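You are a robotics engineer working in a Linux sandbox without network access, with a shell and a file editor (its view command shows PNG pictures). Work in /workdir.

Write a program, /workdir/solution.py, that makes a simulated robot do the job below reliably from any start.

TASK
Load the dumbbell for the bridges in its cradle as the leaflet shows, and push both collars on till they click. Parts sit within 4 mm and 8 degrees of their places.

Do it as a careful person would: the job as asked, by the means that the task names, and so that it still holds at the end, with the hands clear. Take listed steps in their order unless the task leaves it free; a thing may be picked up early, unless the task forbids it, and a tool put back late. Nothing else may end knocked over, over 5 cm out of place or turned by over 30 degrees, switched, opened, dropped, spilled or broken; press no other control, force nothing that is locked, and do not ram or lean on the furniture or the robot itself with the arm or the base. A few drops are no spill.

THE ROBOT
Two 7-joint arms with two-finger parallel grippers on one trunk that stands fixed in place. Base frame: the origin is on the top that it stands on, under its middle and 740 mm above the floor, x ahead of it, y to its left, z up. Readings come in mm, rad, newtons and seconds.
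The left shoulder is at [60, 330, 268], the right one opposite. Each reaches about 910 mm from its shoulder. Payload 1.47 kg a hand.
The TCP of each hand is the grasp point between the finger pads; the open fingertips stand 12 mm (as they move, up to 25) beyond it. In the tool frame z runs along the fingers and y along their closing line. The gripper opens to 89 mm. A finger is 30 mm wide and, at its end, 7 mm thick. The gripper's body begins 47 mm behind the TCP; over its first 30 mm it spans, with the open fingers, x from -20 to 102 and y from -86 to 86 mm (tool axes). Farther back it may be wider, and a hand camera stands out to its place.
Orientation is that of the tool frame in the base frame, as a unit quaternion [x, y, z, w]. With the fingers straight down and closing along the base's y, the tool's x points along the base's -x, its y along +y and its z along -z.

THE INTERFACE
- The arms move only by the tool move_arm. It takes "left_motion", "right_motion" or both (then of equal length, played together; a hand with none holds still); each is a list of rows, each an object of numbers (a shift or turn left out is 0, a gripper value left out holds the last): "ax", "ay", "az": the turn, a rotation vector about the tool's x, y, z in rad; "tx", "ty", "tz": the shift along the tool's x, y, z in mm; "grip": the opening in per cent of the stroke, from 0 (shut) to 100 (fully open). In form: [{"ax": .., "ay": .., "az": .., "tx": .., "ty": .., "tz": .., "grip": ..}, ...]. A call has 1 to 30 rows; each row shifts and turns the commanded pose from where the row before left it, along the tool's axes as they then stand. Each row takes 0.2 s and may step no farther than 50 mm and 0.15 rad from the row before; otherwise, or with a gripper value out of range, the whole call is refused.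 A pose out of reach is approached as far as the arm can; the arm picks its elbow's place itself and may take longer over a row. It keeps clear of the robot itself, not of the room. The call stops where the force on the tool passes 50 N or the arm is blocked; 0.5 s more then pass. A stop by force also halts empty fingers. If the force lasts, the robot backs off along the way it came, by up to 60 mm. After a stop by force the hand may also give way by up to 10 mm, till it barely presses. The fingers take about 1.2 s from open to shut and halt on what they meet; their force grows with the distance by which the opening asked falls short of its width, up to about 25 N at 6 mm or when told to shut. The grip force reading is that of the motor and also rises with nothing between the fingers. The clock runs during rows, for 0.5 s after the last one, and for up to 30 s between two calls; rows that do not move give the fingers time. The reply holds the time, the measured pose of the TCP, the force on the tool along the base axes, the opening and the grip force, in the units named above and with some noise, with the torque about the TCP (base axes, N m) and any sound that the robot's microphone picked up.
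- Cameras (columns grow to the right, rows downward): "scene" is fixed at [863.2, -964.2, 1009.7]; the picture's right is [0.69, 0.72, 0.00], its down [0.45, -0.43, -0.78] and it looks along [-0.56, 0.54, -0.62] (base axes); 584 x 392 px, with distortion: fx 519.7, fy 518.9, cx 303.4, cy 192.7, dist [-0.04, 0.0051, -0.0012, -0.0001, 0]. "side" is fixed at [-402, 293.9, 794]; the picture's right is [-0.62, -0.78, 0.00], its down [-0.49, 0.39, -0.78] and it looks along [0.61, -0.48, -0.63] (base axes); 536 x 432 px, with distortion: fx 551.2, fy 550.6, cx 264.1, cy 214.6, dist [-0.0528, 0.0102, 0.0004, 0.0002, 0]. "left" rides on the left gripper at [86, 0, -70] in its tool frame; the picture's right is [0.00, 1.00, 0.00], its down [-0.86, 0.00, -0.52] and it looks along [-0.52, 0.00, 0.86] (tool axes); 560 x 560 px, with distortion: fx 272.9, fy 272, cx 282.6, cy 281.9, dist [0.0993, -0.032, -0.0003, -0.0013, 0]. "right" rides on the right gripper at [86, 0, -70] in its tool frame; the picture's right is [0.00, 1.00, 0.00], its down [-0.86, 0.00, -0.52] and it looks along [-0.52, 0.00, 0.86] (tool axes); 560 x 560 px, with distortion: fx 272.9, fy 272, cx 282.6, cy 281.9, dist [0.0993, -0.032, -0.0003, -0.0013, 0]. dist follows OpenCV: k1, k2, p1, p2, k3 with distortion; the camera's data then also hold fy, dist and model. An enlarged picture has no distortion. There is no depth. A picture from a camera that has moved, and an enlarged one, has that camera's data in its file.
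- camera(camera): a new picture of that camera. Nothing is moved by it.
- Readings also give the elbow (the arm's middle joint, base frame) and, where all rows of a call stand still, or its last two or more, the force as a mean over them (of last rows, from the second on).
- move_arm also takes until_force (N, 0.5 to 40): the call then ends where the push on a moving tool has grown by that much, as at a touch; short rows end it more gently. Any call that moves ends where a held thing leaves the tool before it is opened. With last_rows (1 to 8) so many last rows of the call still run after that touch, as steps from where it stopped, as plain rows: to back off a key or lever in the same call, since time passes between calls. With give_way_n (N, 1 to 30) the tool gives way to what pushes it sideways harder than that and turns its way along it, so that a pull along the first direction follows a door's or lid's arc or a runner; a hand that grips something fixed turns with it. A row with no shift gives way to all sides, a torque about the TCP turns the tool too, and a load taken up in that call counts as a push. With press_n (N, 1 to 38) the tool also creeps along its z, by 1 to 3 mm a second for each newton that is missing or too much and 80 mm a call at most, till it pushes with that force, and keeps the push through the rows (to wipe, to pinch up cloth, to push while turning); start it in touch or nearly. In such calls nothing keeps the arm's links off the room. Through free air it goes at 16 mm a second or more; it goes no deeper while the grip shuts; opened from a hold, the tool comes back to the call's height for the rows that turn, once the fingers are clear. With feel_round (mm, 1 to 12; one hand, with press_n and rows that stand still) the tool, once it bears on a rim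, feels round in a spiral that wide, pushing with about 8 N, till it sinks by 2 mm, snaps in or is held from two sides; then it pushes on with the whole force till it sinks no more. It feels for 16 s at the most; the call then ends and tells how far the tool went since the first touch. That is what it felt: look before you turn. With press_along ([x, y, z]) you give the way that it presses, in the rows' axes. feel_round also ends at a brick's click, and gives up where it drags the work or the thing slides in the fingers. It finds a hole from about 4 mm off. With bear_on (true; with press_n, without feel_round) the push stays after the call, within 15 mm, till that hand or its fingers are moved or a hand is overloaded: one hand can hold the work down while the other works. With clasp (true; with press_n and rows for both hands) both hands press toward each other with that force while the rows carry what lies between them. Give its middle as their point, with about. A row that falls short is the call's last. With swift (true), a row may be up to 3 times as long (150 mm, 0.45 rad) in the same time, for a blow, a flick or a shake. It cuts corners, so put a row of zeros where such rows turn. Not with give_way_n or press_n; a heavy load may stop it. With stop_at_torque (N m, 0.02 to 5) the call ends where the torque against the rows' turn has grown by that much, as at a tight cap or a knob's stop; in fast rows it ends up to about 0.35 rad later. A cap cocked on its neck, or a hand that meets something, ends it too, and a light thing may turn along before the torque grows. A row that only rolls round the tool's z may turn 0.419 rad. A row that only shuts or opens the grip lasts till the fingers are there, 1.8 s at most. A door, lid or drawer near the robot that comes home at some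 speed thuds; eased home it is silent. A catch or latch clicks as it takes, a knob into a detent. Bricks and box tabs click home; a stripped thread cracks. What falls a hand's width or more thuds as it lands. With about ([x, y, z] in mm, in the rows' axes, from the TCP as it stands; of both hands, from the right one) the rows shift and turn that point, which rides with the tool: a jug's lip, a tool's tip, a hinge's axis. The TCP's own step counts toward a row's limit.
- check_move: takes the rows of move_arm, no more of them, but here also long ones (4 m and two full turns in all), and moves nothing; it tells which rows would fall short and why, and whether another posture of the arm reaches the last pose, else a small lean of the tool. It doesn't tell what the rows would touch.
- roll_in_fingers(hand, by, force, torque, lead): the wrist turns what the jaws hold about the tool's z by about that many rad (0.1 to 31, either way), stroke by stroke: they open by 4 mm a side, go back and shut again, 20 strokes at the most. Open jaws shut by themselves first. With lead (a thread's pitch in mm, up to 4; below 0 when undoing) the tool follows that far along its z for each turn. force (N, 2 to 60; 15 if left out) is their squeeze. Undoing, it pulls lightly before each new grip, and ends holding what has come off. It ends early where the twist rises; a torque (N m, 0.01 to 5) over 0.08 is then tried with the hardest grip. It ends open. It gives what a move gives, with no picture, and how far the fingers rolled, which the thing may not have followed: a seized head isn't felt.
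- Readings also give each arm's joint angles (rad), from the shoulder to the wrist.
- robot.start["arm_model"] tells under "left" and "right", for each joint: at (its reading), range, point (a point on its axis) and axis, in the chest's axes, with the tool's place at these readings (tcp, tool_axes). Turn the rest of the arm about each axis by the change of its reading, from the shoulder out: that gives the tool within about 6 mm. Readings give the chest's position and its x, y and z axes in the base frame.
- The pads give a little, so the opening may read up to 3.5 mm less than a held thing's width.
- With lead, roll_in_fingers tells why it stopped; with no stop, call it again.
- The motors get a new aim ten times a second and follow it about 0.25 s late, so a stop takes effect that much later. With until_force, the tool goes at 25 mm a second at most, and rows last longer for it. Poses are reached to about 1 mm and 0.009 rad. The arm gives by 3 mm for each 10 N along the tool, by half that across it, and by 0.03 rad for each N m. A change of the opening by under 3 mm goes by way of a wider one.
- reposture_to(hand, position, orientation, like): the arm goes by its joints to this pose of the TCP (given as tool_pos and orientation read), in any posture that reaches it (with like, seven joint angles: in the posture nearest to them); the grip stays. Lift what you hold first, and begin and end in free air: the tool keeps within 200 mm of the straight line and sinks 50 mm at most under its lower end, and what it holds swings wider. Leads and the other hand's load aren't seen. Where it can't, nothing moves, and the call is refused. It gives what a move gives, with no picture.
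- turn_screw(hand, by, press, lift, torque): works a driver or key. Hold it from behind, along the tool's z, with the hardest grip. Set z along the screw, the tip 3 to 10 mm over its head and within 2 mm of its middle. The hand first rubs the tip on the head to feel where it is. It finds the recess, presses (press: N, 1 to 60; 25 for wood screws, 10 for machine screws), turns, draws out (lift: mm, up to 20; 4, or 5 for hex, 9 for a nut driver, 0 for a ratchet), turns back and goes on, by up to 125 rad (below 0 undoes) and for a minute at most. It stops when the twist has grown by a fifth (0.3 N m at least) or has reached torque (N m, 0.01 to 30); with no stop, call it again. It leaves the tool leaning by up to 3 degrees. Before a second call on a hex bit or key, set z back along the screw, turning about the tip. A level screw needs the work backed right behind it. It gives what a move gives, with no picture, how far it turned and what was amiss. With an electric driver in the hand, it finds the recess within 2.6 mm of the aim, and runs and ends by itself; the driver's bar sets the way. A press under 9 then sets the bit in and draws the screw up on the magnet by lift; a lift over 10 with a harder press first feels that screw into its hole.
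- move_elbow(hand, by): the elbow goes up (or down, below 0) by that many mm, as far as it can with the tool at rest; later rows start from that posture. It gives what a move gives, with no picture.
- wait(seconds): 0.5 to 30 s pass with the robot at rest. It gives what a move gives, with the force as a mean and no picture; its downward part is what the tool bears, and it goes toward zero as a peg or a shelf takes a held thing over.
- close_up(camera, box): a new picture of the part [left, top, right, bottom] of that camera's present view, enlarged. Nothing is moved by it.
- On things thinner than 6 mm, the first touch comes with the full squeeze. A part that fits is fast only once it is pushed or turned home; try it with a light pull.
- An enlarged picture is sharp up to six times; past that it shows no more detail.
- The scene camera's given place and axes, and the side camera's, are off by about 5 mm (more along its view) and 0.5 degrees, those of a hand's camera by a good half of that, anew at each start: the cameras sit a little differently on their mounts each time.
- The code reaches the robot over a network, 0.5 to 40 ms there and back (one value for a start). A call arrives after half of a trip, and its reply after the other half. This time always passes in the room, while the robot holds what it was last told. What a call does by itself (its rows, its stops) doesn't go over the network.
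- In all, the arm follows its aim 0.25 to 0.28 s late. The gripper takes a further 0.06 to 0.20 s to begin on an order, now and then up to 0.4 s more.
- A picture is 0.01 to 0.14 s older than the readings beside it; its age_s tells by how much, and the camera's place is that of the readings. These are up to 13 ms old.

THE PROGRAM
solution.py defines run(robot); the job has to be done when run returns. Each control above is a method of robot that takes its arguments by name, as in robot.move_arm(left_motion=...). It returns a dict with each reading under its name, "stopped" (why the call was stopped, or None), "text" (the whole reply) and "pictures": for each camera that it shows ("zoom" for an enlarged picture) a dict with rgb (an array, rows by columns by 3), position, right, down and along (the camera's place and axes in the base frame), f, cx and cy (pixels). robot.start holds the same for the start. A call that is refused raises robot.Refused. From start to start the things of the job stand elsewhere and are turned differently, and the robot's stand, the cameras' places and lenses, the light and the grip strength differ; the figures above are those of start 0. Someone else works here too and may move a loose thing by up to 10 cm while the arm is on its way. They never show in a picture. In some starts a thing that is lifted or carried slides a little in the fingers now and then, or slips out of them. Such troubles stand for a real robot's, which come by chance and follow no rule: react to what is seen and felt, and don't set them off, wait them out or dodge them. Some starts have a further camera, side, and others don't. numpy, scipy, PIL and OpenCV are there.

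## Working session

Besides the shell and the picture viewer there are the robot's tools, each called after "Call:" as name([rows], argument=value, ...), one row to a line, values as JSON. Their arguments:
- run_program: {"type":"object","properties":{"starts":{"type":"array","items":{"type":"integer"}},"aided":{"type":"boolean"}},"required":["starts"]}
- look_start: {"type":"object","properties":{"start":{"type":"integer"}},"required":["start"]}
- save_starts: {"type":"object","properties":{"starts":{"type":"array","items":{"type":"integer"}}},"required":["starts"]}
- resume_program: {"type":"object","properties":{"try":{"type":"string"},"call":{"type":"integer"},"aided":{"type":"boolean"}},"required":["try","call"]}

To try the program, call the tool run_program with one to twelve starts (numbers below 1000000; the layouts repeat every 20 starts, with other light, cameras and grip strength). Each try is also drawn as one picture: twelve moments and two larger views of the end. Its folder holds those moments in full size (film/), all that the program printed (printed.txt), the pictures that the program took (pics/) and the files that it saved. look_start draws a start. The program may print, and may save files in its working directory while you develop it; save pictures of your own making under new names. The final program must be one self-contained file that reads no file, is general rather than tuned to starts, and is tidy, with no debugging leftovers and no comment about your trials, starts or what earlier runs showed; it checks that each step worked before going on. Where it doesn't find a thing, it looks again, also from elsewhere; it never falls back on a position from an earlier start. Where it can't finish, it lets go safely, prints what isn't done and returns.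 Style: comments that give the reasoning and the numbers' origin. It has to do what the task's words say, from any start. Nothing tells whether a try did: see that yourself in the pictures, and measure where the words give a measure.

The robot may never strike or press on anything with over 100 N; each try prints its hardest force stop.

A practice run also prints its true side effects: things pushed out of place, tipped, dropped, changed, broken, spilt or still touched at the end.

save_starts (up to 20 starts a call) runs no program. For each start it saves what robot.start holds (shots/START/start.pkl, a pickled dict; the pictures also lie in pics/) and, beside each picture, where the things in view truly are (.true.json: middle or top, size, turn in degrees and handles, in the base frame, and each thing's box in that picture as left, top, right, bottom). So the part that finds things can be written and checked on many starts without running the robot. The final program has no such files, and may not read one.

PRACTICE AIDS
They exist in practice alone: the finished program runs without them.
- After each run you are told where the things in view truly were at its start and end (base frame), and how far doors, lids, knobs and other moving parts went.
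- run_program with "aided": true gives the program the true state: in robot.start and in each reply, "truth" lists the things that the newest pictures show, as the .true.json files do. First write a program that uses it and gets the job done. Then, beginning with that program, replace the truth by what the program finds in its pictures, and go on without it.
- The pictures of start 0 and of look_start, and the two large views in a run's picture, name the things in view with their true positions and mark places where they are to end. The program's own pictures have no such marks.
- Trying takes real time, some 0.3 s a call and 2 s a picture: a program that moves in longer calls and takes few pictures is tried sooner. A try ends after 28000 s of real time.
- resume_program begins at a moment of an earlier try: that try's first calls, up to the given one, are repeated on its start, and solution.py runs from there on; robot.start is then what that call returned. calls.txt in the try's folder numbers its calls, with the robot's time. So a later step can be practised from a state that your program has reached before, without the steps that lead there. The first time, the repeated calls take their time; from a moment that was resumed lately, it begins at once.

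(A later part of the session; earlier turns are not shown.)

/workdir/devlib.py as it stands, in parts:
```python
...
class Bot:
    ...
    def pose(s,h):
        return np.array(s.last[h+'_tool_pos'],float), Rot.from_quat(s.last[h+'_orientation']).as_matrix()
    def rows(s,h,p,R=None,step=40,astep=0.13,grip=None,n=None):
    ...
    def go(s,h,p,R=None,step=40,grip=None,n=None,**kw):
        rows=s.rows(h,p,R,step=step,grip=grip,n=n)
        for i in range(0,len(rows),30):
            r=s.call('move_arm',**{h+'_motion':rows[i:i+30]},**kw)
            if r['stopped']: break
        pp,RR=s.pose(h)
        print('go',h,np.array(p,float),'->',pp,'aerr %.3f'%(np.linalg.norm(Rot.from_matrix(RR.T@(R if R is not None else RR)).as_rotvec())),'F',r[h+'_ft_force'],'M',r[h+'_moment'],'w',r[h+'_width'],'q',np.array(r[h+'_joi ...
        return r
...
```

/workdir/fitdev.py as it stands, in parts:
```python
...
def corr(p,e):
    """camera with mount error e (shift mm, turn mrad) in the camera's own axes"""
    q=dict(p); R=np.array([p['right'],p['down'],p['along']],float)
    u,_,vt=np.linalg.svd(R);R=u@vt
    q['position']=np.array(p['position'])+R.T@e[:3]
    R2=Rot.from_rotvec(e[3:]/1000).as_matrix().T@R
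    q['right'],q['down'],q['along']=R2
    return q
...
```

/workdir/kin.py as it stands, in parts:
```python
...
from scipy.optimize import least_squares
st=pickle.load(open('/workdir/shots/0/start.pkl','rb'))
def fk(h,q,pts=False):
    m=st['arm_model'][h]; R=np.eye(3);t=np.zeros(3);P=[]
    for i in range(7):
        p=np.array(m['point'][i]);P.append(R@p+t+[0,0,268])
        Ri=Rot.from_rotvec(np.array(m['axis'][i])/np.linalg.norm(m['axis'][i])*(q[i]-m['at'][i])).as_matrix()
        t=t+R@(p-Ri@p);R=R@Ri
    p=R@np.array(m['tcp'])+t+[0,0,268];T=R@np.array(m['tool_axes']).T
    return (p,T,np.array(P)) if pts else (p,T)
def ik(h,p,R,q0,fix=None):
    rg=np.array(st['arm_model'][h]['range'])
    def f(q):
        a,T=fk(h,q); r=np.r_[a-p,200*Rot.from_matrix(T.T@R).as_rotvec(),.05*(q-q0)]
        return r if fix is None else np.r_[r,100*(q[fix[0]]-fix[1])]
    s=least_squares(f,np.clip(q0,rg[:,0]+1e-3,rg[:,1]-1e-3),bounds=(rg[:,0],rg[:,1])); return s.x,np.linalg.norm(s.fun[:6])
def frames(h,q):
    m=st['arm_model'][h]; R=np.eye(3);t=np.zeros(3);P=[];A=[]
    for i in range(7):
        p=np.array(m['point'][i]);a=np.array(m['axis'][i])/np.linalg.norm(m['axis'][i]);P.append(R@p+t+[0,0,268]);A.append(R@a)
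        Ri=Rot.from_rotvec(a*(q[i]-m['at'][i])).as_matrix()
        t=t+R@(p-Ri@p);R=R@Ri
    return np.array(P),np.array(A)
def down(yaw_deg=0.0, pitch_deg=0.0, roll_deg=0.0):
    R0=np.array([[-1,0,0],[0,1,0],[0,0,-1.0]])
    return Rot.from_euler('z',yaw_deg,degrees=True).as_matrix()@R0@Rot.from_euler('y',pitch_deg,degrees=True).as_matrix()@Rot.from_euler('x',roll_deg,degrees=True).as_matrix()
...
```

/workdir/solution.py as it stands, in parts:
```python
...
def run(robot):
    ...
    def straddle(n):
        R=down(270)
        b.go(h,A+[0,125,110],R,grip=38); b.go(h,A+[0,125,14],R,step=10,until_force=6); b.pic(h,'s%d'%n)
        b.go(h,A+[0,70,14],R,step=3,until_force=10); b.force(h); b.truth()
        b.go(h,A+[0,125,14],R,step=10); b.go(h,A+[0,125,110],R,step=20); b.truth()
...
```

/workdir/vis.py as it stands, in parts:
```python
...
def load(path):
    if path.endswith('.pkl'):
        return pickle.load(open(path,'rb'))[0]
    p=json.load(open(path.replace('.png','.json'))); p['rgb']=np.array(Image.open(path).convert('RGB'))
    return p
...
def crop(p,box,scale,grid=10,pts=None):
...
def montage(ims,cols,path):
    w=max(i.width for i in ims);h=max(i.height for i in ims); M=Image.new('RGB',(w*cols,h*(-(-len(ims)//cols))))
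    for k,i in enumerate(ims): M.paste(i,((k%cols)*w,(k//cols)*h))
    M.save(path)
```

View /workdir/tmp/a.png

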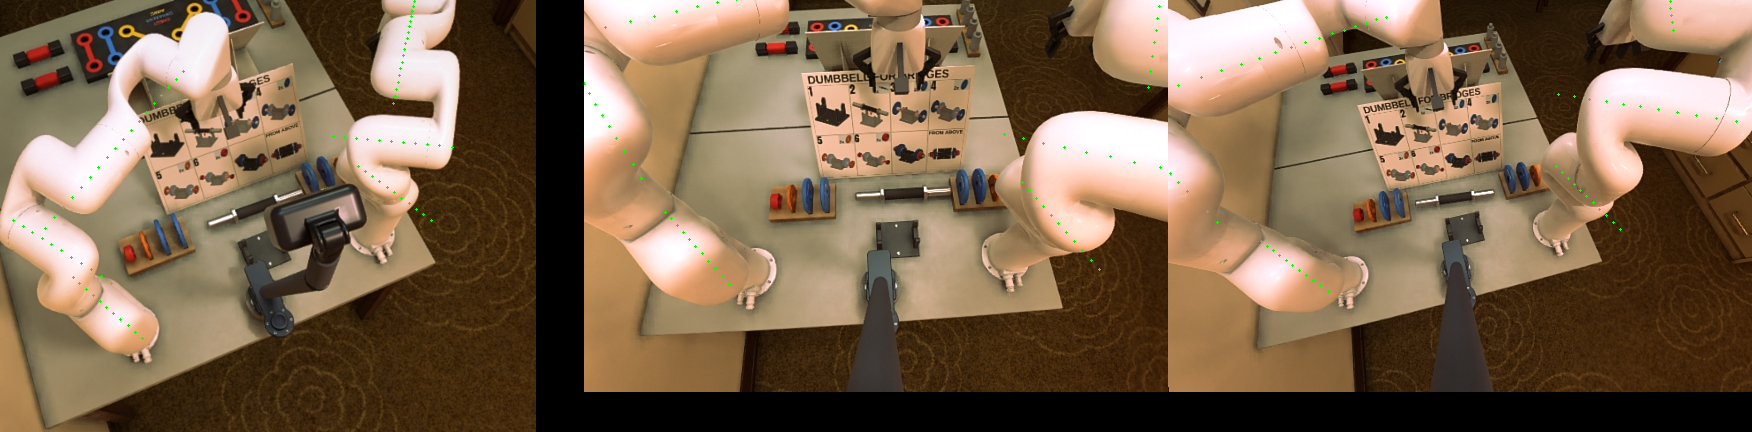

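```bash
cd /workdir; cat > t2.py <<'EOF'
from kin import *
def W(q):
    P,A=frames('left',q); return P[3][1]+85*max(A[3][1],0)
for y0 in(0,-50,-150):
  print('=====',y0)
  for name,p,R in [('plate1',[248,y0+186,97],down(180)),('plate1 up',[248,y0+186,160],down(180)),('small',[247,y0+278,85],down(180)),('collar',[243,y0+331,50],down(270)),('collar up',[243,y0+331,120],down(270)),('tip',[125,y0+145,105],down(180)),('push',[125,y0+150,76],down(270))]:
    s=name.ljust(10)
    for q3 in(-0.3,0,0.3,0.6,0.9,1.2):
        q,e=ik('left',np.array(p),R,np.array([.8-q3,-.7,q3,2.9,q3*.8,.9,1+(R[0,0]<.5)*1.3]),(2,q3))
        s+=' | %4d q1 %.1f q2 %.1f q4 %.2f%s'%(W(q)-y0,q[0],q[1],q[3],'!' if e>1 else ' ')
    print(s)
EOF
python3 t2.py
```

```text
===== 0
plate1     |  516 q1 0.9 q2 -0.7 q4 3.01  |  479 q1 0.7 q2 -0.6 q4 3.01  |  439 q1 0.4 q2 -0.7 q4 3.01  |  391 q1 0.2 q2 -0.7 q4 2.99  |  323 q1 -0.1 q2 -0.9 q4 2.96  |  178 q1 -0.5 q2 -1.5 q4 2.89 
plate1 up  |  549 q1 1.0 q2 -0.8 q4 2.89  |  504 q1 0.7 q2 -0.8 q4 2.89  |  449 q1 0.4 q2 -0.8 q4 2.89  |  377 q1 0.0 q2 -1.0 q4 2.87  |  246 q1 -0.4 q2 -1.3 q4 2.82  |  143 q1 -0.7 q2 -1.7 q4 2.76!
small      |  512 q1 0.5 q2 -0.9 q4 3.15  |  463 q1 0.3 q2 -0.9 q4 3.16  |  409 q1 0.1 q2 -0.9 q4 3.15  |  345 q1 -0.1 q2 -1.0 q4 3.13  |  257 q1 -0.4 q2 -1.1 q4 3.10  |  120 q1 -0.7 q2 -1.7 q4 3.04 
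collar     |  455 q1 0.2 q2 -0.7 q4 3.16! |  414 q1 -0.0 q2 -0.7 q4 3.16! |  369 q1 -0.2 q2 -0.7 q4 3.16! |  316 q1 -0.4 q2 -0.8 q4 3.16! |  248 q1 -0.5 q2 -0.9 q4 3.16! |  152 q1 -0.7 q2 -1.3 q4 3.14 
collar up  |  480 q1 0.2 q2 -1.1 q4 3.11  |  413 q1 -0.0 q2 -1.1 q4 3.12  |  339 q1 -0.2 q2 -1.1 q4 3.11  |  250 q1 -0.5 q2 -1.2 q4 3.09  |  127 q1 -0.8 q2 -1.5 q4 3.04  |   57 q1 -1.2 q2 -2.0 q4 2.98!
tip        |  566 q1 1.5 q2 -1.0 q4 3.11  |  552 q1 1.2 q2 -0.9 q4 3.12  |  532 q1 1.0 q2 -1.0 q4 3.11  |  504 q1 0.8 q2 -1.0 q4 3.09  |  458 q1 0.5 q2 -1.3 q4 3.05  |  326 q1 0.0 q2 -2.0 q4 2.97!
push       |  547 q1 1.4 q2 -0.9 q4 3.16! |  528 q1 1.2 q2 -0.8 q4 3.16! |  511 q1 1.0 q2 -0.9 q4 3.16! |  494 q1 0.8 q2 -0.9 q4 3.15  |  464 q1 0.6 q2 -1.1 q4 3.12  |  407 q1 0.3 q2 -1.5 q4 3.07 
===== -50
plate1     |  529 q1 1.1 q2 -0.5 q4 2.90  |  502 q1 0.8 q2 -0.5 q4 2.91  |  474 q1 0.5 q2 -0.5 q4 2.90  |  439 q1 0.3 q2 -0.6 q4 2.89  |  391 q1 0.0 q2 -0.7 q4 2.87  |  288 q1 -0.3 q2 -1.1 q4 2.81 
plate1 up  |  567 q1 1.1 q2 -0.7 q4 2.80  |  534 q1 0.8 q2 -0.6 q4 2.81  |  496 q1 0.5 q2 -0.7 q4 2.80  |  445 q1 0.2 q2 -0.8 q4 2.78  |  356 q1 -0.2 q2 -1.0 q4 2.75  |  223 q1 -0.6 q2 -1.5 q4 2.68!
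small      |  573 q1 0.7 q2 -0.8 q4 3.09  |  531 q1 0.5 q2 -0.7 q4 3.10  |  485 q1 0.3 q2 -0.8 q4 3.09  |  430 q1 0.1 q2 -0.8 q4 3.07  |  355 q1 -0.2 q2 -1.0 q4 3.04  |  223 q1 -0.5 q2 -1.5 q4 2.99 
collar     |  537 q1 0.4 q2 -0.7 q4 3.16! |  496 q1 0.3 q2 -0.6 q4 3.16! |  453 q1 0.1 q2 -0.7 q4 3.16! |  405 q1 -0.1 q2 -0.7 q4 3.16! |  346 q1 -0.3 q2 -0.9 q4 3.16  |  252 q1 -0.5 q2 -1.2 q4 3.12 
collar up  |  580 q1 0.5 q2 -1.1 q4 3.10  |  520 q1 0.3 q2 -1.0 q4 3.10  |  451 q1 0.0 q2 -1.1 q4 3.10  |  365 q1 -0.2 q2 -1.2 q4 3.07  |  241 q1 -0.6 q2 -1.4 q4 3.03  |  128 q1 -0.9 q2 -2.0 q4 2.96!
tip        |  540 q1 1.6 q2 -0.7 q4 2.97  |  529 q1 1.3 q2 -0.6 q4 2.98  |  516 q1 1.1 q2 -0.7 q4 2.97  |  499 q1 0.8 q2 -0.7 q4 2.96  |  472 q1 0.5 q2 -0.9 q4 2.92  |  366 q1 0.0 q2 -1.8 q4 2.84 
push       |  520 q1 1.5 q2 -0.6 q4 3.03  |  507 q1 1.3 q2 -0.6 q4 3.03  |  494 q1 1.1 q2 -0.6 q4 3.03  |  479 q1 0.8 q2 -0.6 q4 3.01  |  460 q1 0.6 q2 -0.8 q4 2.98  |  427 q1 0.3 q2 -1.1 q4 2.93 
===== -150
plate1     |  533 q1 1.3 q2 -0.2 q4 2.65  |  525 q1 1.0 q2 -0.2 q4 2.65  |  516 q1 0.7 q2 -0.2 q4 2.65  |  505 q1 0.4 q2 -0.2 q4 2.65  |  489 q1 0.1 q2 -0.3 q4 2.64  |  456 q1 -0.2 q2 -0.4 q4 2.62 
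plate1 up  |  574 q1 1.3 q2 -0.3 q4 2.57  |  560 q1 1.0 q2 -0.3 q4 2.57  |  546 q1 0.7 q2 -0.3 q4 2.57  |  526 q1 0.4 q2 -0.4 q4 2.56  |  495 q1 0.1 q2 -0.5 q4 2.55  |  366 q1 -0.4 q2 -1.2 q4 2.47 
small      |  612 q1 1.1 q2 -0.4 q4 2.90  |  589 q1 0.8 q2 -0.4 q4 2.91  |  564 q1 0.6 q2 -0.4 q4 2.90  |  534 q1 0.3 q2 -0.5 q4 2.89  |  494 q1 0.0 q2 -0.6 q4 2.87  |  416 q1 -0.3 q2 -0.9 q4 2.82 
collar     |  622 q1 0.9 q2 -0.5 q4 3.06  |  594 q1 0.7 q2 -0.4 q4 3.06  |  565 q1 0.5 q2 -0.5 q4 3.06  |  533 q1 0.2 q2 -0.5 q4 3.04  |  492 q1 0.0 q2 -0.6 q4 3.02  |  426 q1 -0.2 q2 -0.8 q4 2.98 
collar up  |  683 q1 0.9 q2 -0.7 q4 2.97  |  643 q1 0.7 q2 -0.7 q4 2.98  |  599 q1 0.4 q2 -0.7 q4 2.97  |  544 q1 0.2 q2 -0.8 q4 2.95  |  460 q1 -0.2 q2 -1.0 q4 2.92  |  296 q1 -0.6 q2 -1.8 q4 2.84!
tip        |  513 q1 1.7 q2 -0.2 q4 2.67  |  509 q1 1.4 q2 -0.2 q4 2.67  |  505 q1 1.1 q2 -0.2 q4 2.67  |  500 q1 0.8 q2 -0.3 q4 2.67  |  492 q1 0.5 q2 -0.3 q4 2.66  |  477 q1 0.2 q2 -0.6 q4 2.63 
push       |  493 q1 1.7 q2 -0.2 q4 2.71  |  489 q1 1.4 q2 -0.2 q4 2.71  |  486 q1 1.1 q2 -0.2 q4 2.71  |  482 q1 0.8 q2 -0.2 q4 2.71  |  476 q1 0.5 q2 -0.2 q4 2.70  |  466 q1 0.2 q2 -0.4 q4 2.68 
```

```bash
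cd /workdir; mkdir -p src; cat > src/a_head.py <<'EOF'
"""Load the dumbbell in its cradle as the leaflet shows."""
import math

import cv2
import numpy as np
from scipy import ndimage
from scipy.optimize import least_squares
from scipy.spatial.transform import Rotation

X, Y, Z = np.eye(3)


class Trouble(Exception):
    """The job cannot go on; the message says why."""


def turn(axis, degrees):
    return Rotation.from_rotvec(np.asarray(axis) * math.radians(degrees)).as_matrix()


def rotvec(matrix):
    return Rotation.from_matrix(matrix).as_rotvec()


def attitude(yaw, lean=0.0):
    """Tool axes with the fingers down, turned by yaw and with the wrist leant forward (degrees).

    At yaw 0 and 180 the fingers close along y, at 90 and 270 along x. The camera stands out to
    -x, -y, +x and +y at yaw 0, 90, 180 and 270.
    """
    return turn(Y, lean) @ turn(Z, yaw) @ np.diag([-1.0, 1.0, -1.0])

EOF
cat > src/b_arm.py <<'EOF'

# ---------------------------------------------------------------------------------- the arms

class Linkage:
    """An arm's joints, after robot.start["arm_model"]."""

    def __init__(self, model, chest):
        self.at = np.array(model["at"])
        self.low, self.high = np.array(model["range"]).T
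        self.points = np.array(model["point"]) + chest
        self.axes = np.array(model["axis"]) / np.linalg.norm(model["axis"], axis=1)[:, None]
        self.tcp = np.array(model["tcp"]) + chest
        self.tool = np.array(model["tool_axes"]).T
        self.shoulder = self.points[0]

    def forward(self, q):
        """The TCP, the tool's axes, and how far to the left the elbow's housing stands."""
        turns = Rotation.from_rotvec(self.axes * (q - self.at)[:, None]).as_matrix()
        R, t = np.eye(3), np.zeros(3)
        for i, (point, step) in enumerate(zip(self.points, turns)):
            if i == 3:  # the housing's middle lies 85 mm out along the elbow's axis
                elbow = (R @ point + t)[1] + 85 * max((R @ self.axes[i])[1], 0.0)
            t = t + R @ (point - step @ point)
            R = R @ step
        return R @ self.tcp + t, R @ self.tool, elbow

    def posture(self, p, R, q):
        """Joint angles near q for a pose, and the mm by which they miss it.

        Left to itself, the folded left arm swings its elbow out to the wall beside the table. So
        the spare joint is spent on keeping the elbow inside the shoulder's line (y = 330), as
        far as that leaves each joint 0.25 rad of travel and the arm roughly upright.
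        """
        def misfit(q):
            at, axes, elbow = self.forward(q)
            cramped = np.maximum(0.25 - np.minimum(q - self.low, self.high - q), 0)
            return np.r_[at - p, 200 * rotvec(axes.T @ R), 0.012 * max(elbow - 330, 0),
                         5 * cramped, 0.8 * q[2], 0.5 * q[4]]

        fits = []
        for roll in (-2.0, 0.0, 2.0):  # the last joint spans almost a full turn: try its thirds
            seed = np.clip(np.r_[q[:6], roll], self.low + 0.01, self.high - 0.01)
            fits.append(least_squares(misfit, seed, bounds=(self.low, self.high), max_nfev=60))
        best = min(fits, key=lambda fit: fit.cost)
        return best.x, np.linalg.norm(best.fun[:6])


class Arm:
    """One arm with its gripper. Poses are in the base frame."""

    def __init__(self, robot, name):
        self.robot, self.name = robot, name
        self.side = 1 if name == "left" else -1
        self.linkage = Linkage(robot.start["arm_model"][name], robot.start["chest position"])
        self.note(robot.start)
        self.aim = self.p, self.R  # rows count from the commanded pose, so that is tracked

    def note(self, reply):
        name = self.name
        self.p = np.array(reply[name + "_tool_pos"], float)
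        self.R = Rotation.from_quat(reply[name + "_orientation"]).as_matrix()
        self.q = np.array(reply[name + "_joint angles"], float)
        self.force = np.array(reply[name + "_ft_force"], float)
        self.moment = np.array(reply[name + "_moment"], float)
        self.width = reply[name + "_width"]
        self.stopped, self.text = reply["stopped"], reply["text"]
        return reply

    def play(self, rows, **options):
        return self.note(self.robot.move_arm(**{self.name + "_motion": rows}, **options))

    def line(self, p, R=None, step=20.0, touch=None):
        """Go straight, step mm a row; with touch, only till the push grows by so many N.

        Returns whether it got there unstopped.
        """
        p0, R0 = self.aim
        p, R = np.array(p, float), R0 if R is None else R
        swing = rotvec(R0.T @ R)
        n = max(1, math.ceil(np.linalg.norm(p - p0) / step), math.ceil(np.linalg.norm(swing) / 0.07))
        rows = []
        for i in range(n):
            axes = R0 @ Rotation.from_rotvec(swing * i / n).as_matrix()
            values = np.r_[axes.T @ (p - p0), swing] / n
            rows.append(dict(zip(("tx", "ty", "tz", "ax", "ay", "az"), map(float, values))))
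        for i in range(0, n, 30):
            self.play(rows[i:i + 30], **({"until_force": touch} if touch else {}))
            if self.stopped:
                self.aim = self.p, self.R
                if "on the row's line" in self.stopped:
                    part = (self.p - p0) @ (p - p0) / max((p - p0) @ (p - p0), 1e-9)
                    self.aim = (p0 + part * (p - p0),
                                R0 @ Rotation.from_rotvec(swing * np.clip(part, 0, 1)).as_matrix())
                return False
        self.aim = p, R
        return True

    def shift(self, by, **options):
        return self.line(self.aim[0] + by, **options)

    def settle(self, p, point=np.zeros(3), within=0.5):
        """Bring a point of the tool (tool axes) to p: a move ends a mm or two off, readings don't."""
        for _ in range(6):
            miss = p - (self.p + self.R @ point)
            if np.linalg.norm(miss) < within or np.linalg.norm(miss) > 8:
                break
            self.shift(0.8 * miss)
        return np.linalg.norm(p - (self.p + self.R @ point))

    def travel(self, p, R):
        """Go through free air by the joints, in legs short enough to stay near the straight line."""
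        p0, R0 = self.aim
        p = np.array(p, float)
        q1 = self.linkage.posture(p, R, self.q)[0]
        q0 = self.q
        n = max(1, math.ceil(np.linalg.norm(p - p0) / 150), math.ceil(np.abs(q1 - q0)[:6].max() / 0.6))
        for i in range(1, n + 1):
            # The joints' way round decides how the hand turns: the short way may be out of range.
            q = q0 + (q1 - q0) * i / n
            axes = R if i == n else self.linkage.forward(q)[1]
            at = p0 + (p - p0) * i / n
            like = q1 if i == n else self.linkage.posture(at, axes, q)[0]
            quaternion = Rotation.from_matrix(axes).as_quat()
            self.note(self.robot.reposture_to(hand=self.name, position=at.tolist(),
                                              orientation=quaternion.tolist(), like=like.tolist()))
            self.aim = at, Rotation.from_quat(quaternion).as_matrix()
            if self.stopped:
                self.aim = self.p, self.R
                raise Trouble(f"the {self.name} arm was stopped on its way: {self.stopped}")

    def open_to(self, mm):
        self.play([{"grip": min(100.0, mm / 0.89)}])

    def feel(self):
        """The mean force on the tool at rest; a single reading has 0.5 N of noise."""
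        self.note(self.robot.wait(seconds=0.8))
        return self.force

EOF
cat > src/dev_log.py <<'EOF'

np.set_printoptions(precision=2, suppress=True, linewidth=200)
import pickle
class Spy:
    """dev only: logs calls"""
    def __init__(s,robot,verbose=True):
        s.r=robot; s.start=robot.start; s.Refused=robot.Refused; s.n=0; s.verbose=verbose; s.truth=robot.start.get('truth')
        s.link=Linkage(ARM_MODEL['left'],[0,0,268]) if 'arm_model' not in robot.start else Linkage(robot.start['arm_model']['left'],robot.start['chest position'])
        s.maxW=0; s.log=open('log.txt','w')
    def __getattr__(s,name):
        f=getattr(s.r,name)
        def g(**kw):
            s.n+=1
            try: r=f(**kw)
            except s.Refused as e:
                print(s.n,name,'REFUSED',e,file=s.log,flush=True); raise
            if 'truth' in r: s.truth=r['truth']
            if name in('camera','close_up'):
                pickle.dump({k:v for k,v in r.items() if k not in('pictures',)},open('r%03d.pkl'%s.n,'wb'))
                print(s.n,name,kw,file=s.log,flush=True)
            elif 'left_tool_pos' in r:
                W=s.link.forward(np.array(r['left_joint angles']))[2]; s.maxW=max(s.maxW,W)
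                h=kw.get('hand') or ('left' if 'left_motion' in kw else 'right' if 'right_motion' in kw else getattr(s,'h','left')); s.h=h
                extra=[l for l in r['text'].split('\n') if not l.startswith(('left_','right_','time','chest','left joints','right joints','stopped'))]
                print(s.n,'%.0fs'%r['time'],name[:4],h[0],r[h+'_tool_pos'],'F',r[h+'_ft_force'],'M',r[h+'_moment'],'w',r[h+'_width'],'q',np.array(r[h+'_joint angles']),'W%d'%W,(r['stopped'] or '').replace('the force on the tool changed by as much as was asked','UNTIL')[:110],extra or '',file=s.log,flush=True)
            else: print(s.n,name,r['text'][:300],file=s.log,flush=True)
            return r
        return g
    def say(s,*a): print('   ',*a,file=s.log,flush=True)
    def T(s,only=None):
        s.camera(camera='scene')
        s.say('T',[(t['name'].split()[0],*map(int,t['centre']),int(t['yaw']),t['tilt']) for t in s.truth or [] if t['name']!='leaflet' and t['centre'][0]<200 or (only and only in t['name'])])
EOF
python3 - <<'EOF'
import pickle
st=pickle.load(open('/workdir/shots/0/start.pkl','rb'))
open('/workdir/src/dev_model.py','w').write('ARM_MODEL='+repr(st['arm_model'])+'\n')
EOF
cat > t3.py <<'EOF'
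exec(open('src/a_head.py').read()+open('src/b_arm.py').read()+open('src/dev_model.py').read())
import time
np.set_printoptions(precision=2, suppress=True, linewidth=200)
L={h:Linkage(ARM_MODEL[h],[0,0,268]) for h in('left','right')}
for y0 in(0,-50,-150):
  for h,s in(('left',1),('right',-1)):
    print('=====',y0,h)
    yw=270 if s>0 else 90
    P=[('plate1 up',[248,y0+s*186,160],attitude(180,20)),('small',[247,y0+s*278,85],attitude(180,20)),('collar0',[243,y0+s*331,53],attitude(yw,0)),('collar6',[243,y0+s*331,53],attitude(yw,6)),('collar up',[243,y0+s*331,130],attitude(yw,6)),('tip',[128,y0+s*145,105],attitude(180,20)),('push',[130,y0+s*150,76],attitude(yw,25))]
    if y0==-150 and s>0: P+=[('far tip',[135,y0-145,100],attitude(180,30)),('far push',[135,y0-150,76],attitude(90,30))]
    for n,p,R in P:
        t=time.time();q,e=L[h].posture(np.array(p),R,L[h].at); print(n.ljust(10),q,'miss %.1f'%e,'W-y0 %d'%(L[h].forward(q)[2]-y0),'%.2fs'%(time.time()-t))
EOF
python3 t3.py; python3 -c "
from fitdev import *
x=np.load('tmp/x4.npy');D='runs/004_start1/'
a=corr(load(D+'a6.pkl'),x[14:20]);b=corr(load(D+'a7.pkl'),x[14:20]);c=corr(load(D+'a9.pkl'),x[14:20])
montage([crop(a,(200,180,380,330),4),crop(b,(40,150,220,300),4)],2,'tmp/a.png')"
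```

```text
===== 0 left
plate1 up  [-0.21 -0.6   0.66  2.65  0.46  1.38  0.12] miss 0.0 W-y0 345 0.13s
small      [-0.35 -0.5   0.59  2.86  0.36  1.09 -0.09] miss 0.0 W-y0 347 0.09s
collar0    [ 0.61 -1.1  -1.05  3.16 -1.05  1.09  2.2 ] miss 0.3 W-y0 564 0.06s
collar6    [-0.35 -0.7   0.52  3.13  0.46  0.81  1.27] miss 0.0 W-y0 333 0.11s
collar up  [-0.3  -0.96  0.32  3.01  0.27  1.19  1.33] miss 0.0 W-y0 333 0.08s
tip        [ 0.03 -0.98  0.91  2.9   0.89  1.48  0.22] miss 0.0 W-y0 346 0.15s
push       [ 0.08 -0.66  0.85  2.92  0.82  1.24  1.81] miss 0.0 W-y0 354 0.16s
===== 0 right
plate1 up  [ 0.13 -0.5   0.35  2.66  0.32  1.3   0.28] miss 0.1 W-y0 -248 0.16s
small      [ 0.21 -0.43 -0.01  2.88  0.07  1.04  0.15] miss 0.0 W-y0 -262 0.16s
collar0    [-0.62 -1.1   1.05  3.16  1.06  1.09  0.93] miss 0.0 W-y0 -93 0.07s
collar6    [-0.02 -0.65  0.02  3.14  0.02  0.75  1.56] miss 0.0 W-y0 -241 0.23s
collar up  [-0.01 -0.93  0.    3.02  0.    1.16  1.57] miss 0.0 W-y0 -243 0.22s
tip        [ 0.75 -0.66  0.2   2.96  0.45  1.1   0.64] miss 0.0 W-y0 -365 0.19s
push       [ 0.77 -0.48  0.1   2.97  0.45  1.    2.12] miss 0.0 W-y0 -332 0.21s
===== -50 left
plate1 up  [-0.14 -0.5   0.73  2.57  0.49  1.33  0.26] miss 0.0 W-y0 400 0.15s
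small      [-0.25 -0.45  0.67  2.82  0.44  1.08  0.04] miss 0.0 W-y0 401 0.11s
collar0    [-0.26 -0.92  0.88  3.16  0.89  0.91  1.29] miss 0.0 W-y0 348 0.10s
collar6    [-0.23 -0.7   0.67  3.1   0.61  0.84  1.4 ] miss 0.0 W-y0 386 0.10s
collar up  [-0.22 -0.98  0.49  2.98  0.44  1.22  1.44] miss 0.0 W-y0 386 0.08s
tip        [ 0.15 -0.7   0.91  2.8   0.84  1.26  0.41] miss 0.0 W-y0 407 0.19s
push       [ 0.41 -0.36  0.61  2.82  0.68  1.01  2.05] miss 0.0 W-y0 423 0.14s
===== -50 right
plate1 up  [ 0.33 -0.56  0.01  2.72  0.12  1.31  0.29] miss 0.1 W-y0 -235 0.18s
small      [ 0.01 -0.45 -0.    2.89  0.    1.05  0.01] miss 0.0 W-y0 -195 0.21s
collar0    [-0.78 -0.9   0.86  3.16  0.87  0.89  0.77] miss 0.0 W-y0 -37 0.09s
collar6    [-0.19 -0.61 -0.09  3.12 -0.12  0.73  1.4 ] miss 0.0 W-y0 -179 0.26s
collar up  [-0.24 -0.89 -0.01  3.   -0.03  1.13  1.35] miss 0.0 W-y0 -152 0.21s
tip        [ 0.42 -0.92  0.39  3.05  0.52  1.32  0.4 ] miss 0.0 W-y0 -282 0.18s
push       [ 0.52 -0.67  0.21  3.06  0.44  1.14  1.97] miss 0.0 W-y0 -275 0.21s
===== -150 left
plate1 up  [ 0.61 -0.14  0.23  2.38  0.32  1.16  0.67] miss 0.0 W-y0 521 0.06s
small      [ 0.17 -0.21  0.52  2.67  0.38  0.98  0.39] miss 0.0 W-y0 523 0.09s
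collar0    [ 0.04 -0.59  0.86  3.02  0.74  0.68  1.76] miss 0.0 W-y0 499 0.11s
collar6    [ 0.01 -0.48  0.76  2.96  0.61  0.73  1.77] miss 0.0 W-y0 505 0.13s
collar up  [-0.08 -0.84  0.73  2.85  0.62  1.17  1.7 ] miss 0.0 W-y0 495 0.13s
tip        [ 1.18 -0.12  0.02  2.56  0.43  0.88  0.89] miss 0.0 W-y0 495 0.12s
push       [ 1.16 -0.02 -0.    2.56  0.53  0.86  2.32] miss 0.0 W-y0 471 0.11s
far tip    [1.2  0.8  0.12 1.29 0.44 1.23 1.11] miss 0.0 W-y0 271 0.21s
far push   [ 1.2   0.86  0.13  1.27  0.43  1.2  -0.47] miss 0.0 W-y0 263 0.22s
===== -150 right
plate1 up  [-0.02 -0.63  0.    2.76 -0.01  1.35 -0.02] miss 0.0 W-y0 -91 0.14s
small      [-0.39 -0.37  0.02  2.84 -0.14  1.01 -0.28] miss 0.0 W-y0 -77 0.11s
collar0    [-0.69 -0.45  0.    3.06  0.    0.54  0.88] miss 0.0 W-y0 -63 0.14s
collar6    [-0.65 -0.38 -0.01  2.98 -0.11  0.62  1.01] miss 0.0 W-y0 -76 0.13s
collar up  [-0.65 -0.65  0.02  2.89 -0.06  0.99  0.97] miss 0.0 W-y0 -29 0.11s
tip        [-0.66 -1.79  1.    3.08  0.78  2.1  -0.69] miss 0.0 W-y0 60 0.12s
push       [-0.77 -1.78  1.27  3.06  0.97  2.12  0.75] miss 0.0 W-y0 63 0.21s
```

View /workdir/tmp/a.png

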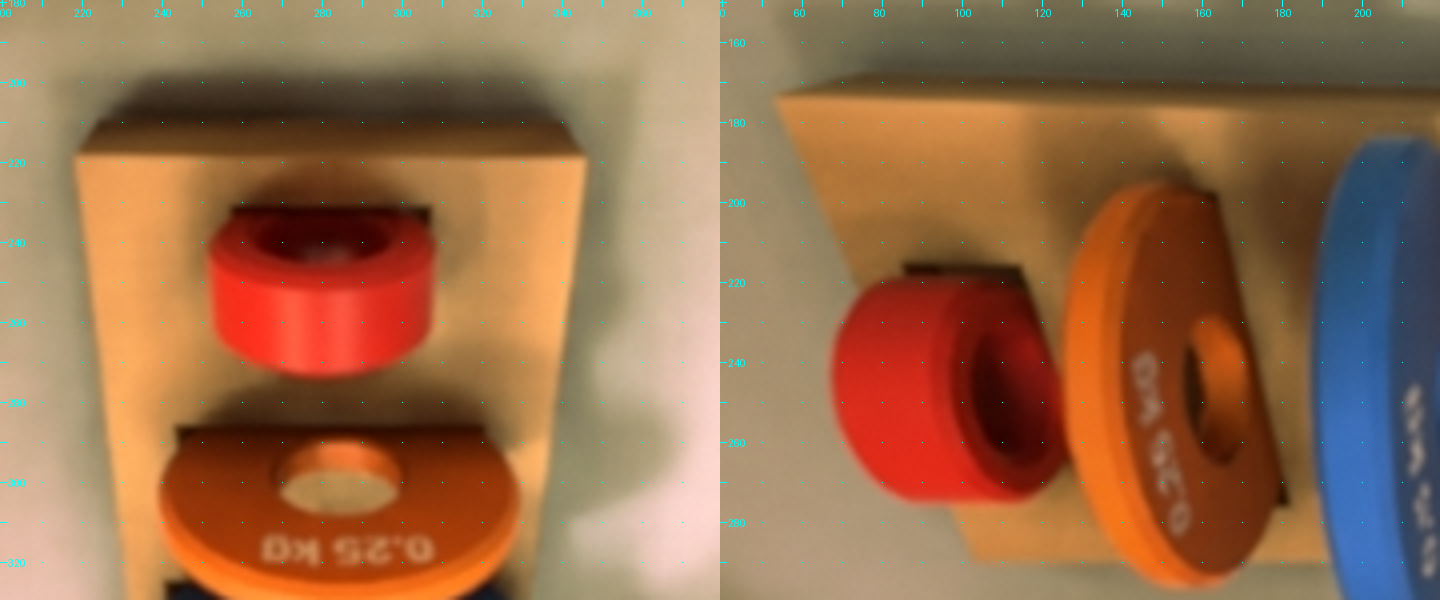

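```bash
cd /workdir; ls; ls runs src tmp; cat src/a_head.py src/b_arm.py
```

```text
devlib.py
fitdev.py
head.py
kin.py
pics
runs
shots
solution.py
src
start0
t1.py
t2.py
t3.py
tmp
vis.py
runs:
002_start1
003_start1
004_start1
005_start3
006_start1
007_start1

src:
a_head.py
b_arm.py
dev_log.py
dev_model.py

tmp:
a.png
b.png
m_left_0.png
m_left_1.png
m_right_0.png
m_right_1.png
m_scene_0.png
m_scene_1.png
m_side_0.png
m_side_1.png
truth.txt
x4.npy
"""Load the dumbbell in its cradle as the leaflet shows."""
import math

import cv2
import numpy as np
from scipy import ndimage
from scipy.optimize import least_squares
from scipy.spatial.transform import Rotation

X, Y, Z = np.eye(3)


class Trouble(Exception):
    """The job cannot go on; the message says why."""


def turn(axis, degrees):
    return Rotation.from_rotvec(np.asarray(axis) * math.radians(degrees)).as_matrix()


def rotvec(matrix):
    return Rotation.from_matrix(matrix).as_rotvec()


def attitude(yaw, lean=0.0):
    """Tool axes with the fingers down, turned by yaw and with the wrist leant forward (degrees).

    At yaw 0 and 180 the fingers close along y, at 90 and 270 along x. The camera stands out to
    -x, -y, +x and +y at yaw 0, 90, 180 and 270.
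    """
    return turn(Y, lean) @ turn(Z, yaw) @ np.diag([-1.0, 1.0, -1.0])


# ---------------------------------------------------------------------------------- the arms

class Linkage:
    """An arm's joints, after robot.start["arm_model"]."""

    def __init__(self, model, chest):
        self.at = np.array(model["at"])
        self.low, self.high = np.array(model["range"]).T
        self.points = np.array(model["point"]) + chest
        self.axes = np.array(model["axis"]) / np.linalg.norm(model["axis"], axis=1)[:, None]
        self.tcp = np.array(model["tcp"]) + chest
        self.tool = np.array(model["tool_axes"]).T
        self.shoulder = self.points[0]

    def forward(self, q):
        """The TCP, the tool's axes, and how far to the left the elbow's housing stands."""
        turns = Rotation.from_rotvec(self.axes * (q - self.at)[:, None]).as_matrix()
        R, t = np.eye(3), np.zeros(3)
        for i, (point, step) in enumerate(zip(self.points, turns)):
            if i == 3:  # the housing's middle lies 85 mm out along the elbow's axis
                elbow = (R @ point + t)[1] + 85 * max((R @ self.axes[i])[1], 0.0)
            t = t + R @ (point - step @ point)
            R = R @ step
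        return R @ self.tcp + t, R @ self.tool, elbow

    def posture(self, p, R, q):
        """Joint angles near q for a pose, and the mm by which they miss it.

        Left to itself, the folded left arm swings its elbow out to the wall beside the table. So
        the spare joint is spent on keeping the elbow inside the shoulder's line (y = 330), as
        far as that leaves each joint 0.25 rad of travel and the arm roughly upright.
        """
        def misfit(q):
            at, axes, elbow = self.forward(q)
            cramped = np.maximum(0.25 - np.minimum(q - self.low, self.high - q), 0)
            return np.r_[at - p, 200 * rotvec(axes.T @ R), 0.012 * max(elbow - 330, 0),
                         5 * cramped, 0.8 * q[2], 0.5 * q[4]]

        fits = []
        for roll in (-2.0, 0.0, 2.0):  # the last joint spans almost a full turn: try its thirds
            seed = np.clip(np.r_[q[:6], roll], self.low + 0.01, self.high - 0.01)
            fits.append(least_squares(misfit, seed, bounds=(self.low, self.high), max_nfev=60))
        best = min(fits, key=lambda fit: fit.cost)
        return best.x, np.linalg.norm(best.fun[:6])


class Arm:
    """One arm with its gripper. Poses are in the base frame."""

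    def __init__(self, robot, name):
        self.robot, self.name = robot, name
        self.side = 1 if name == "left" else -1
        self.linkage = Linkage(robot.start["arm_model"][name], robot.start["chest position"])
        self.note(robot.start)
        self.aim = self.p, self.R  # rows count from the commanded pose, so that is tracked

    def note(self, reply):
        name = self.name
        self.p = np.array(reply[name + "_tool_pos"], float)
        self.R = Rotation.from_quat(reply[name + "_orientation"]).as_matrix()
        self.q = np.array(reply[name + "_joint angles"], float)
        self.force = np.array(reply[name + "_ft_force"], float)
        self.moment = np.array(reply[name + "_moment"], float)
        self.width = reply[name + "_width"]
        self.stopped, self.text = reply["stopped"], reply["text"]
        return reply

    def play(self, rows, **options):
        return self.note(self.robot.move_arm(**{self.name + "_motion": rows}, **options))

    def line(self, p, R=None, step=20.0, touch=None):
        """Go straight, step mm a row; with touch, only till the push grows by so many N.

        Returns whether it got there unstopped.
        """
        p0, R0 = self.aim
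        p, R = np.array(p, float), R0 if R is None else R
        swing = rotvec(R0.T @ R)
        n = max(1, math.ceil(np.linalg.norm(p - p0) / step), math.ceil(np.linalg.norm(swing) / 0.07))
        rows = []
        for i in range(n):
            axes = R0 @ Rotation.from_rotvec(swing * i / n).as_matrix()
            values = np.r_[axes.T @ (p - p0), swing] / n
            rows.append(dict(zip(("tx", "ty", "tz", "ax", "ay", "az"), map(float, values))))
        for i in range(0, n, 30):
            self.play(rows[i:i + 30], **({"until_force": touch} if touch else {}))
            if self.stopped:
                self.aim = self.p, self.R
                if "on the row's line" in self.stopped:
                    part = (self.p - p0) @ (p - p0) / max((p - p0) @ (p - p0), 1e-9)
                    self.aim = (p0 + part * (p - p0),
                                R0 @ Rotation.from_rotvec(swing * np.clip(part, 0, 1)).as_matrix())
                return False
        self.aim = p, R
        return True

    def shift(self, by, **options):
        return self.line(self.aim[0] + by, **options)

    def settle(self, p, point=np.zeros(3), within=0.5):
        """Bring a point of the tool (tool axes) to p: a move ends a mm or two off, readings don't."""
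        for _ in range(6):
            miss = p - (self.p + self.R @ point)
            if np.linalg.norm(miss) < within or np.linalg.norm(miss) > 8:
                break
            self.shift(0.8 * miss)
        return np.linalg.norm(p - (self.p + self.R @ point))

    def travel(self, p, R):
        """Go through free air by the joints, in legs short enough to stay near the straight line."""
        p0, R0 = self.aim
        p = np.array(p, float)
        q1 = self.linkage.posture(p, R, self.q)[0]
        q0 = self.q
        n = max(1, math.ceil(np.linalg.norm(p - p0) / 150), math.ceil(np.abs(q1 - q0)[:6].max() / 0.6))
        for i in range(1, n + 1):
            # The joints' way round decides how the hand turns: the short way may be out of range.
            q = q0 + (q1 - q0) * i / n
            axes = R if i == n else self.linkage.forward(q)[1]
            at = p0 + (p - p0) * i / n
            like = q1 if i == n else self.linkage.posture(at, axes, q)[0]
            quaternion = Rotation.from_matrix(axes).as_quat()
            self.note(self.robot.reposture_to(hand=self.name, position=at.tolist(),
                                              orientation=quaternion.tolist(), like=like.tolist()))
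            self.aim = at, Rotation.from_quat(quaternion).as_matrix()
            if self.stopped:
                self.aim = self.p, self.R
                raise Trouble(f"the {self.name} arm was stopped on its way: {self.stopped}")

    def open_to(self, mm):
        self.play([{"grip": min(100.0, mm / 0.89)}])

    def feel(self):
        """The mean force on the tool at rest; a single reading has 0.5 N of noise."""
        self.note(self.robot.wait(seconds=0.8))
        return self.force
```

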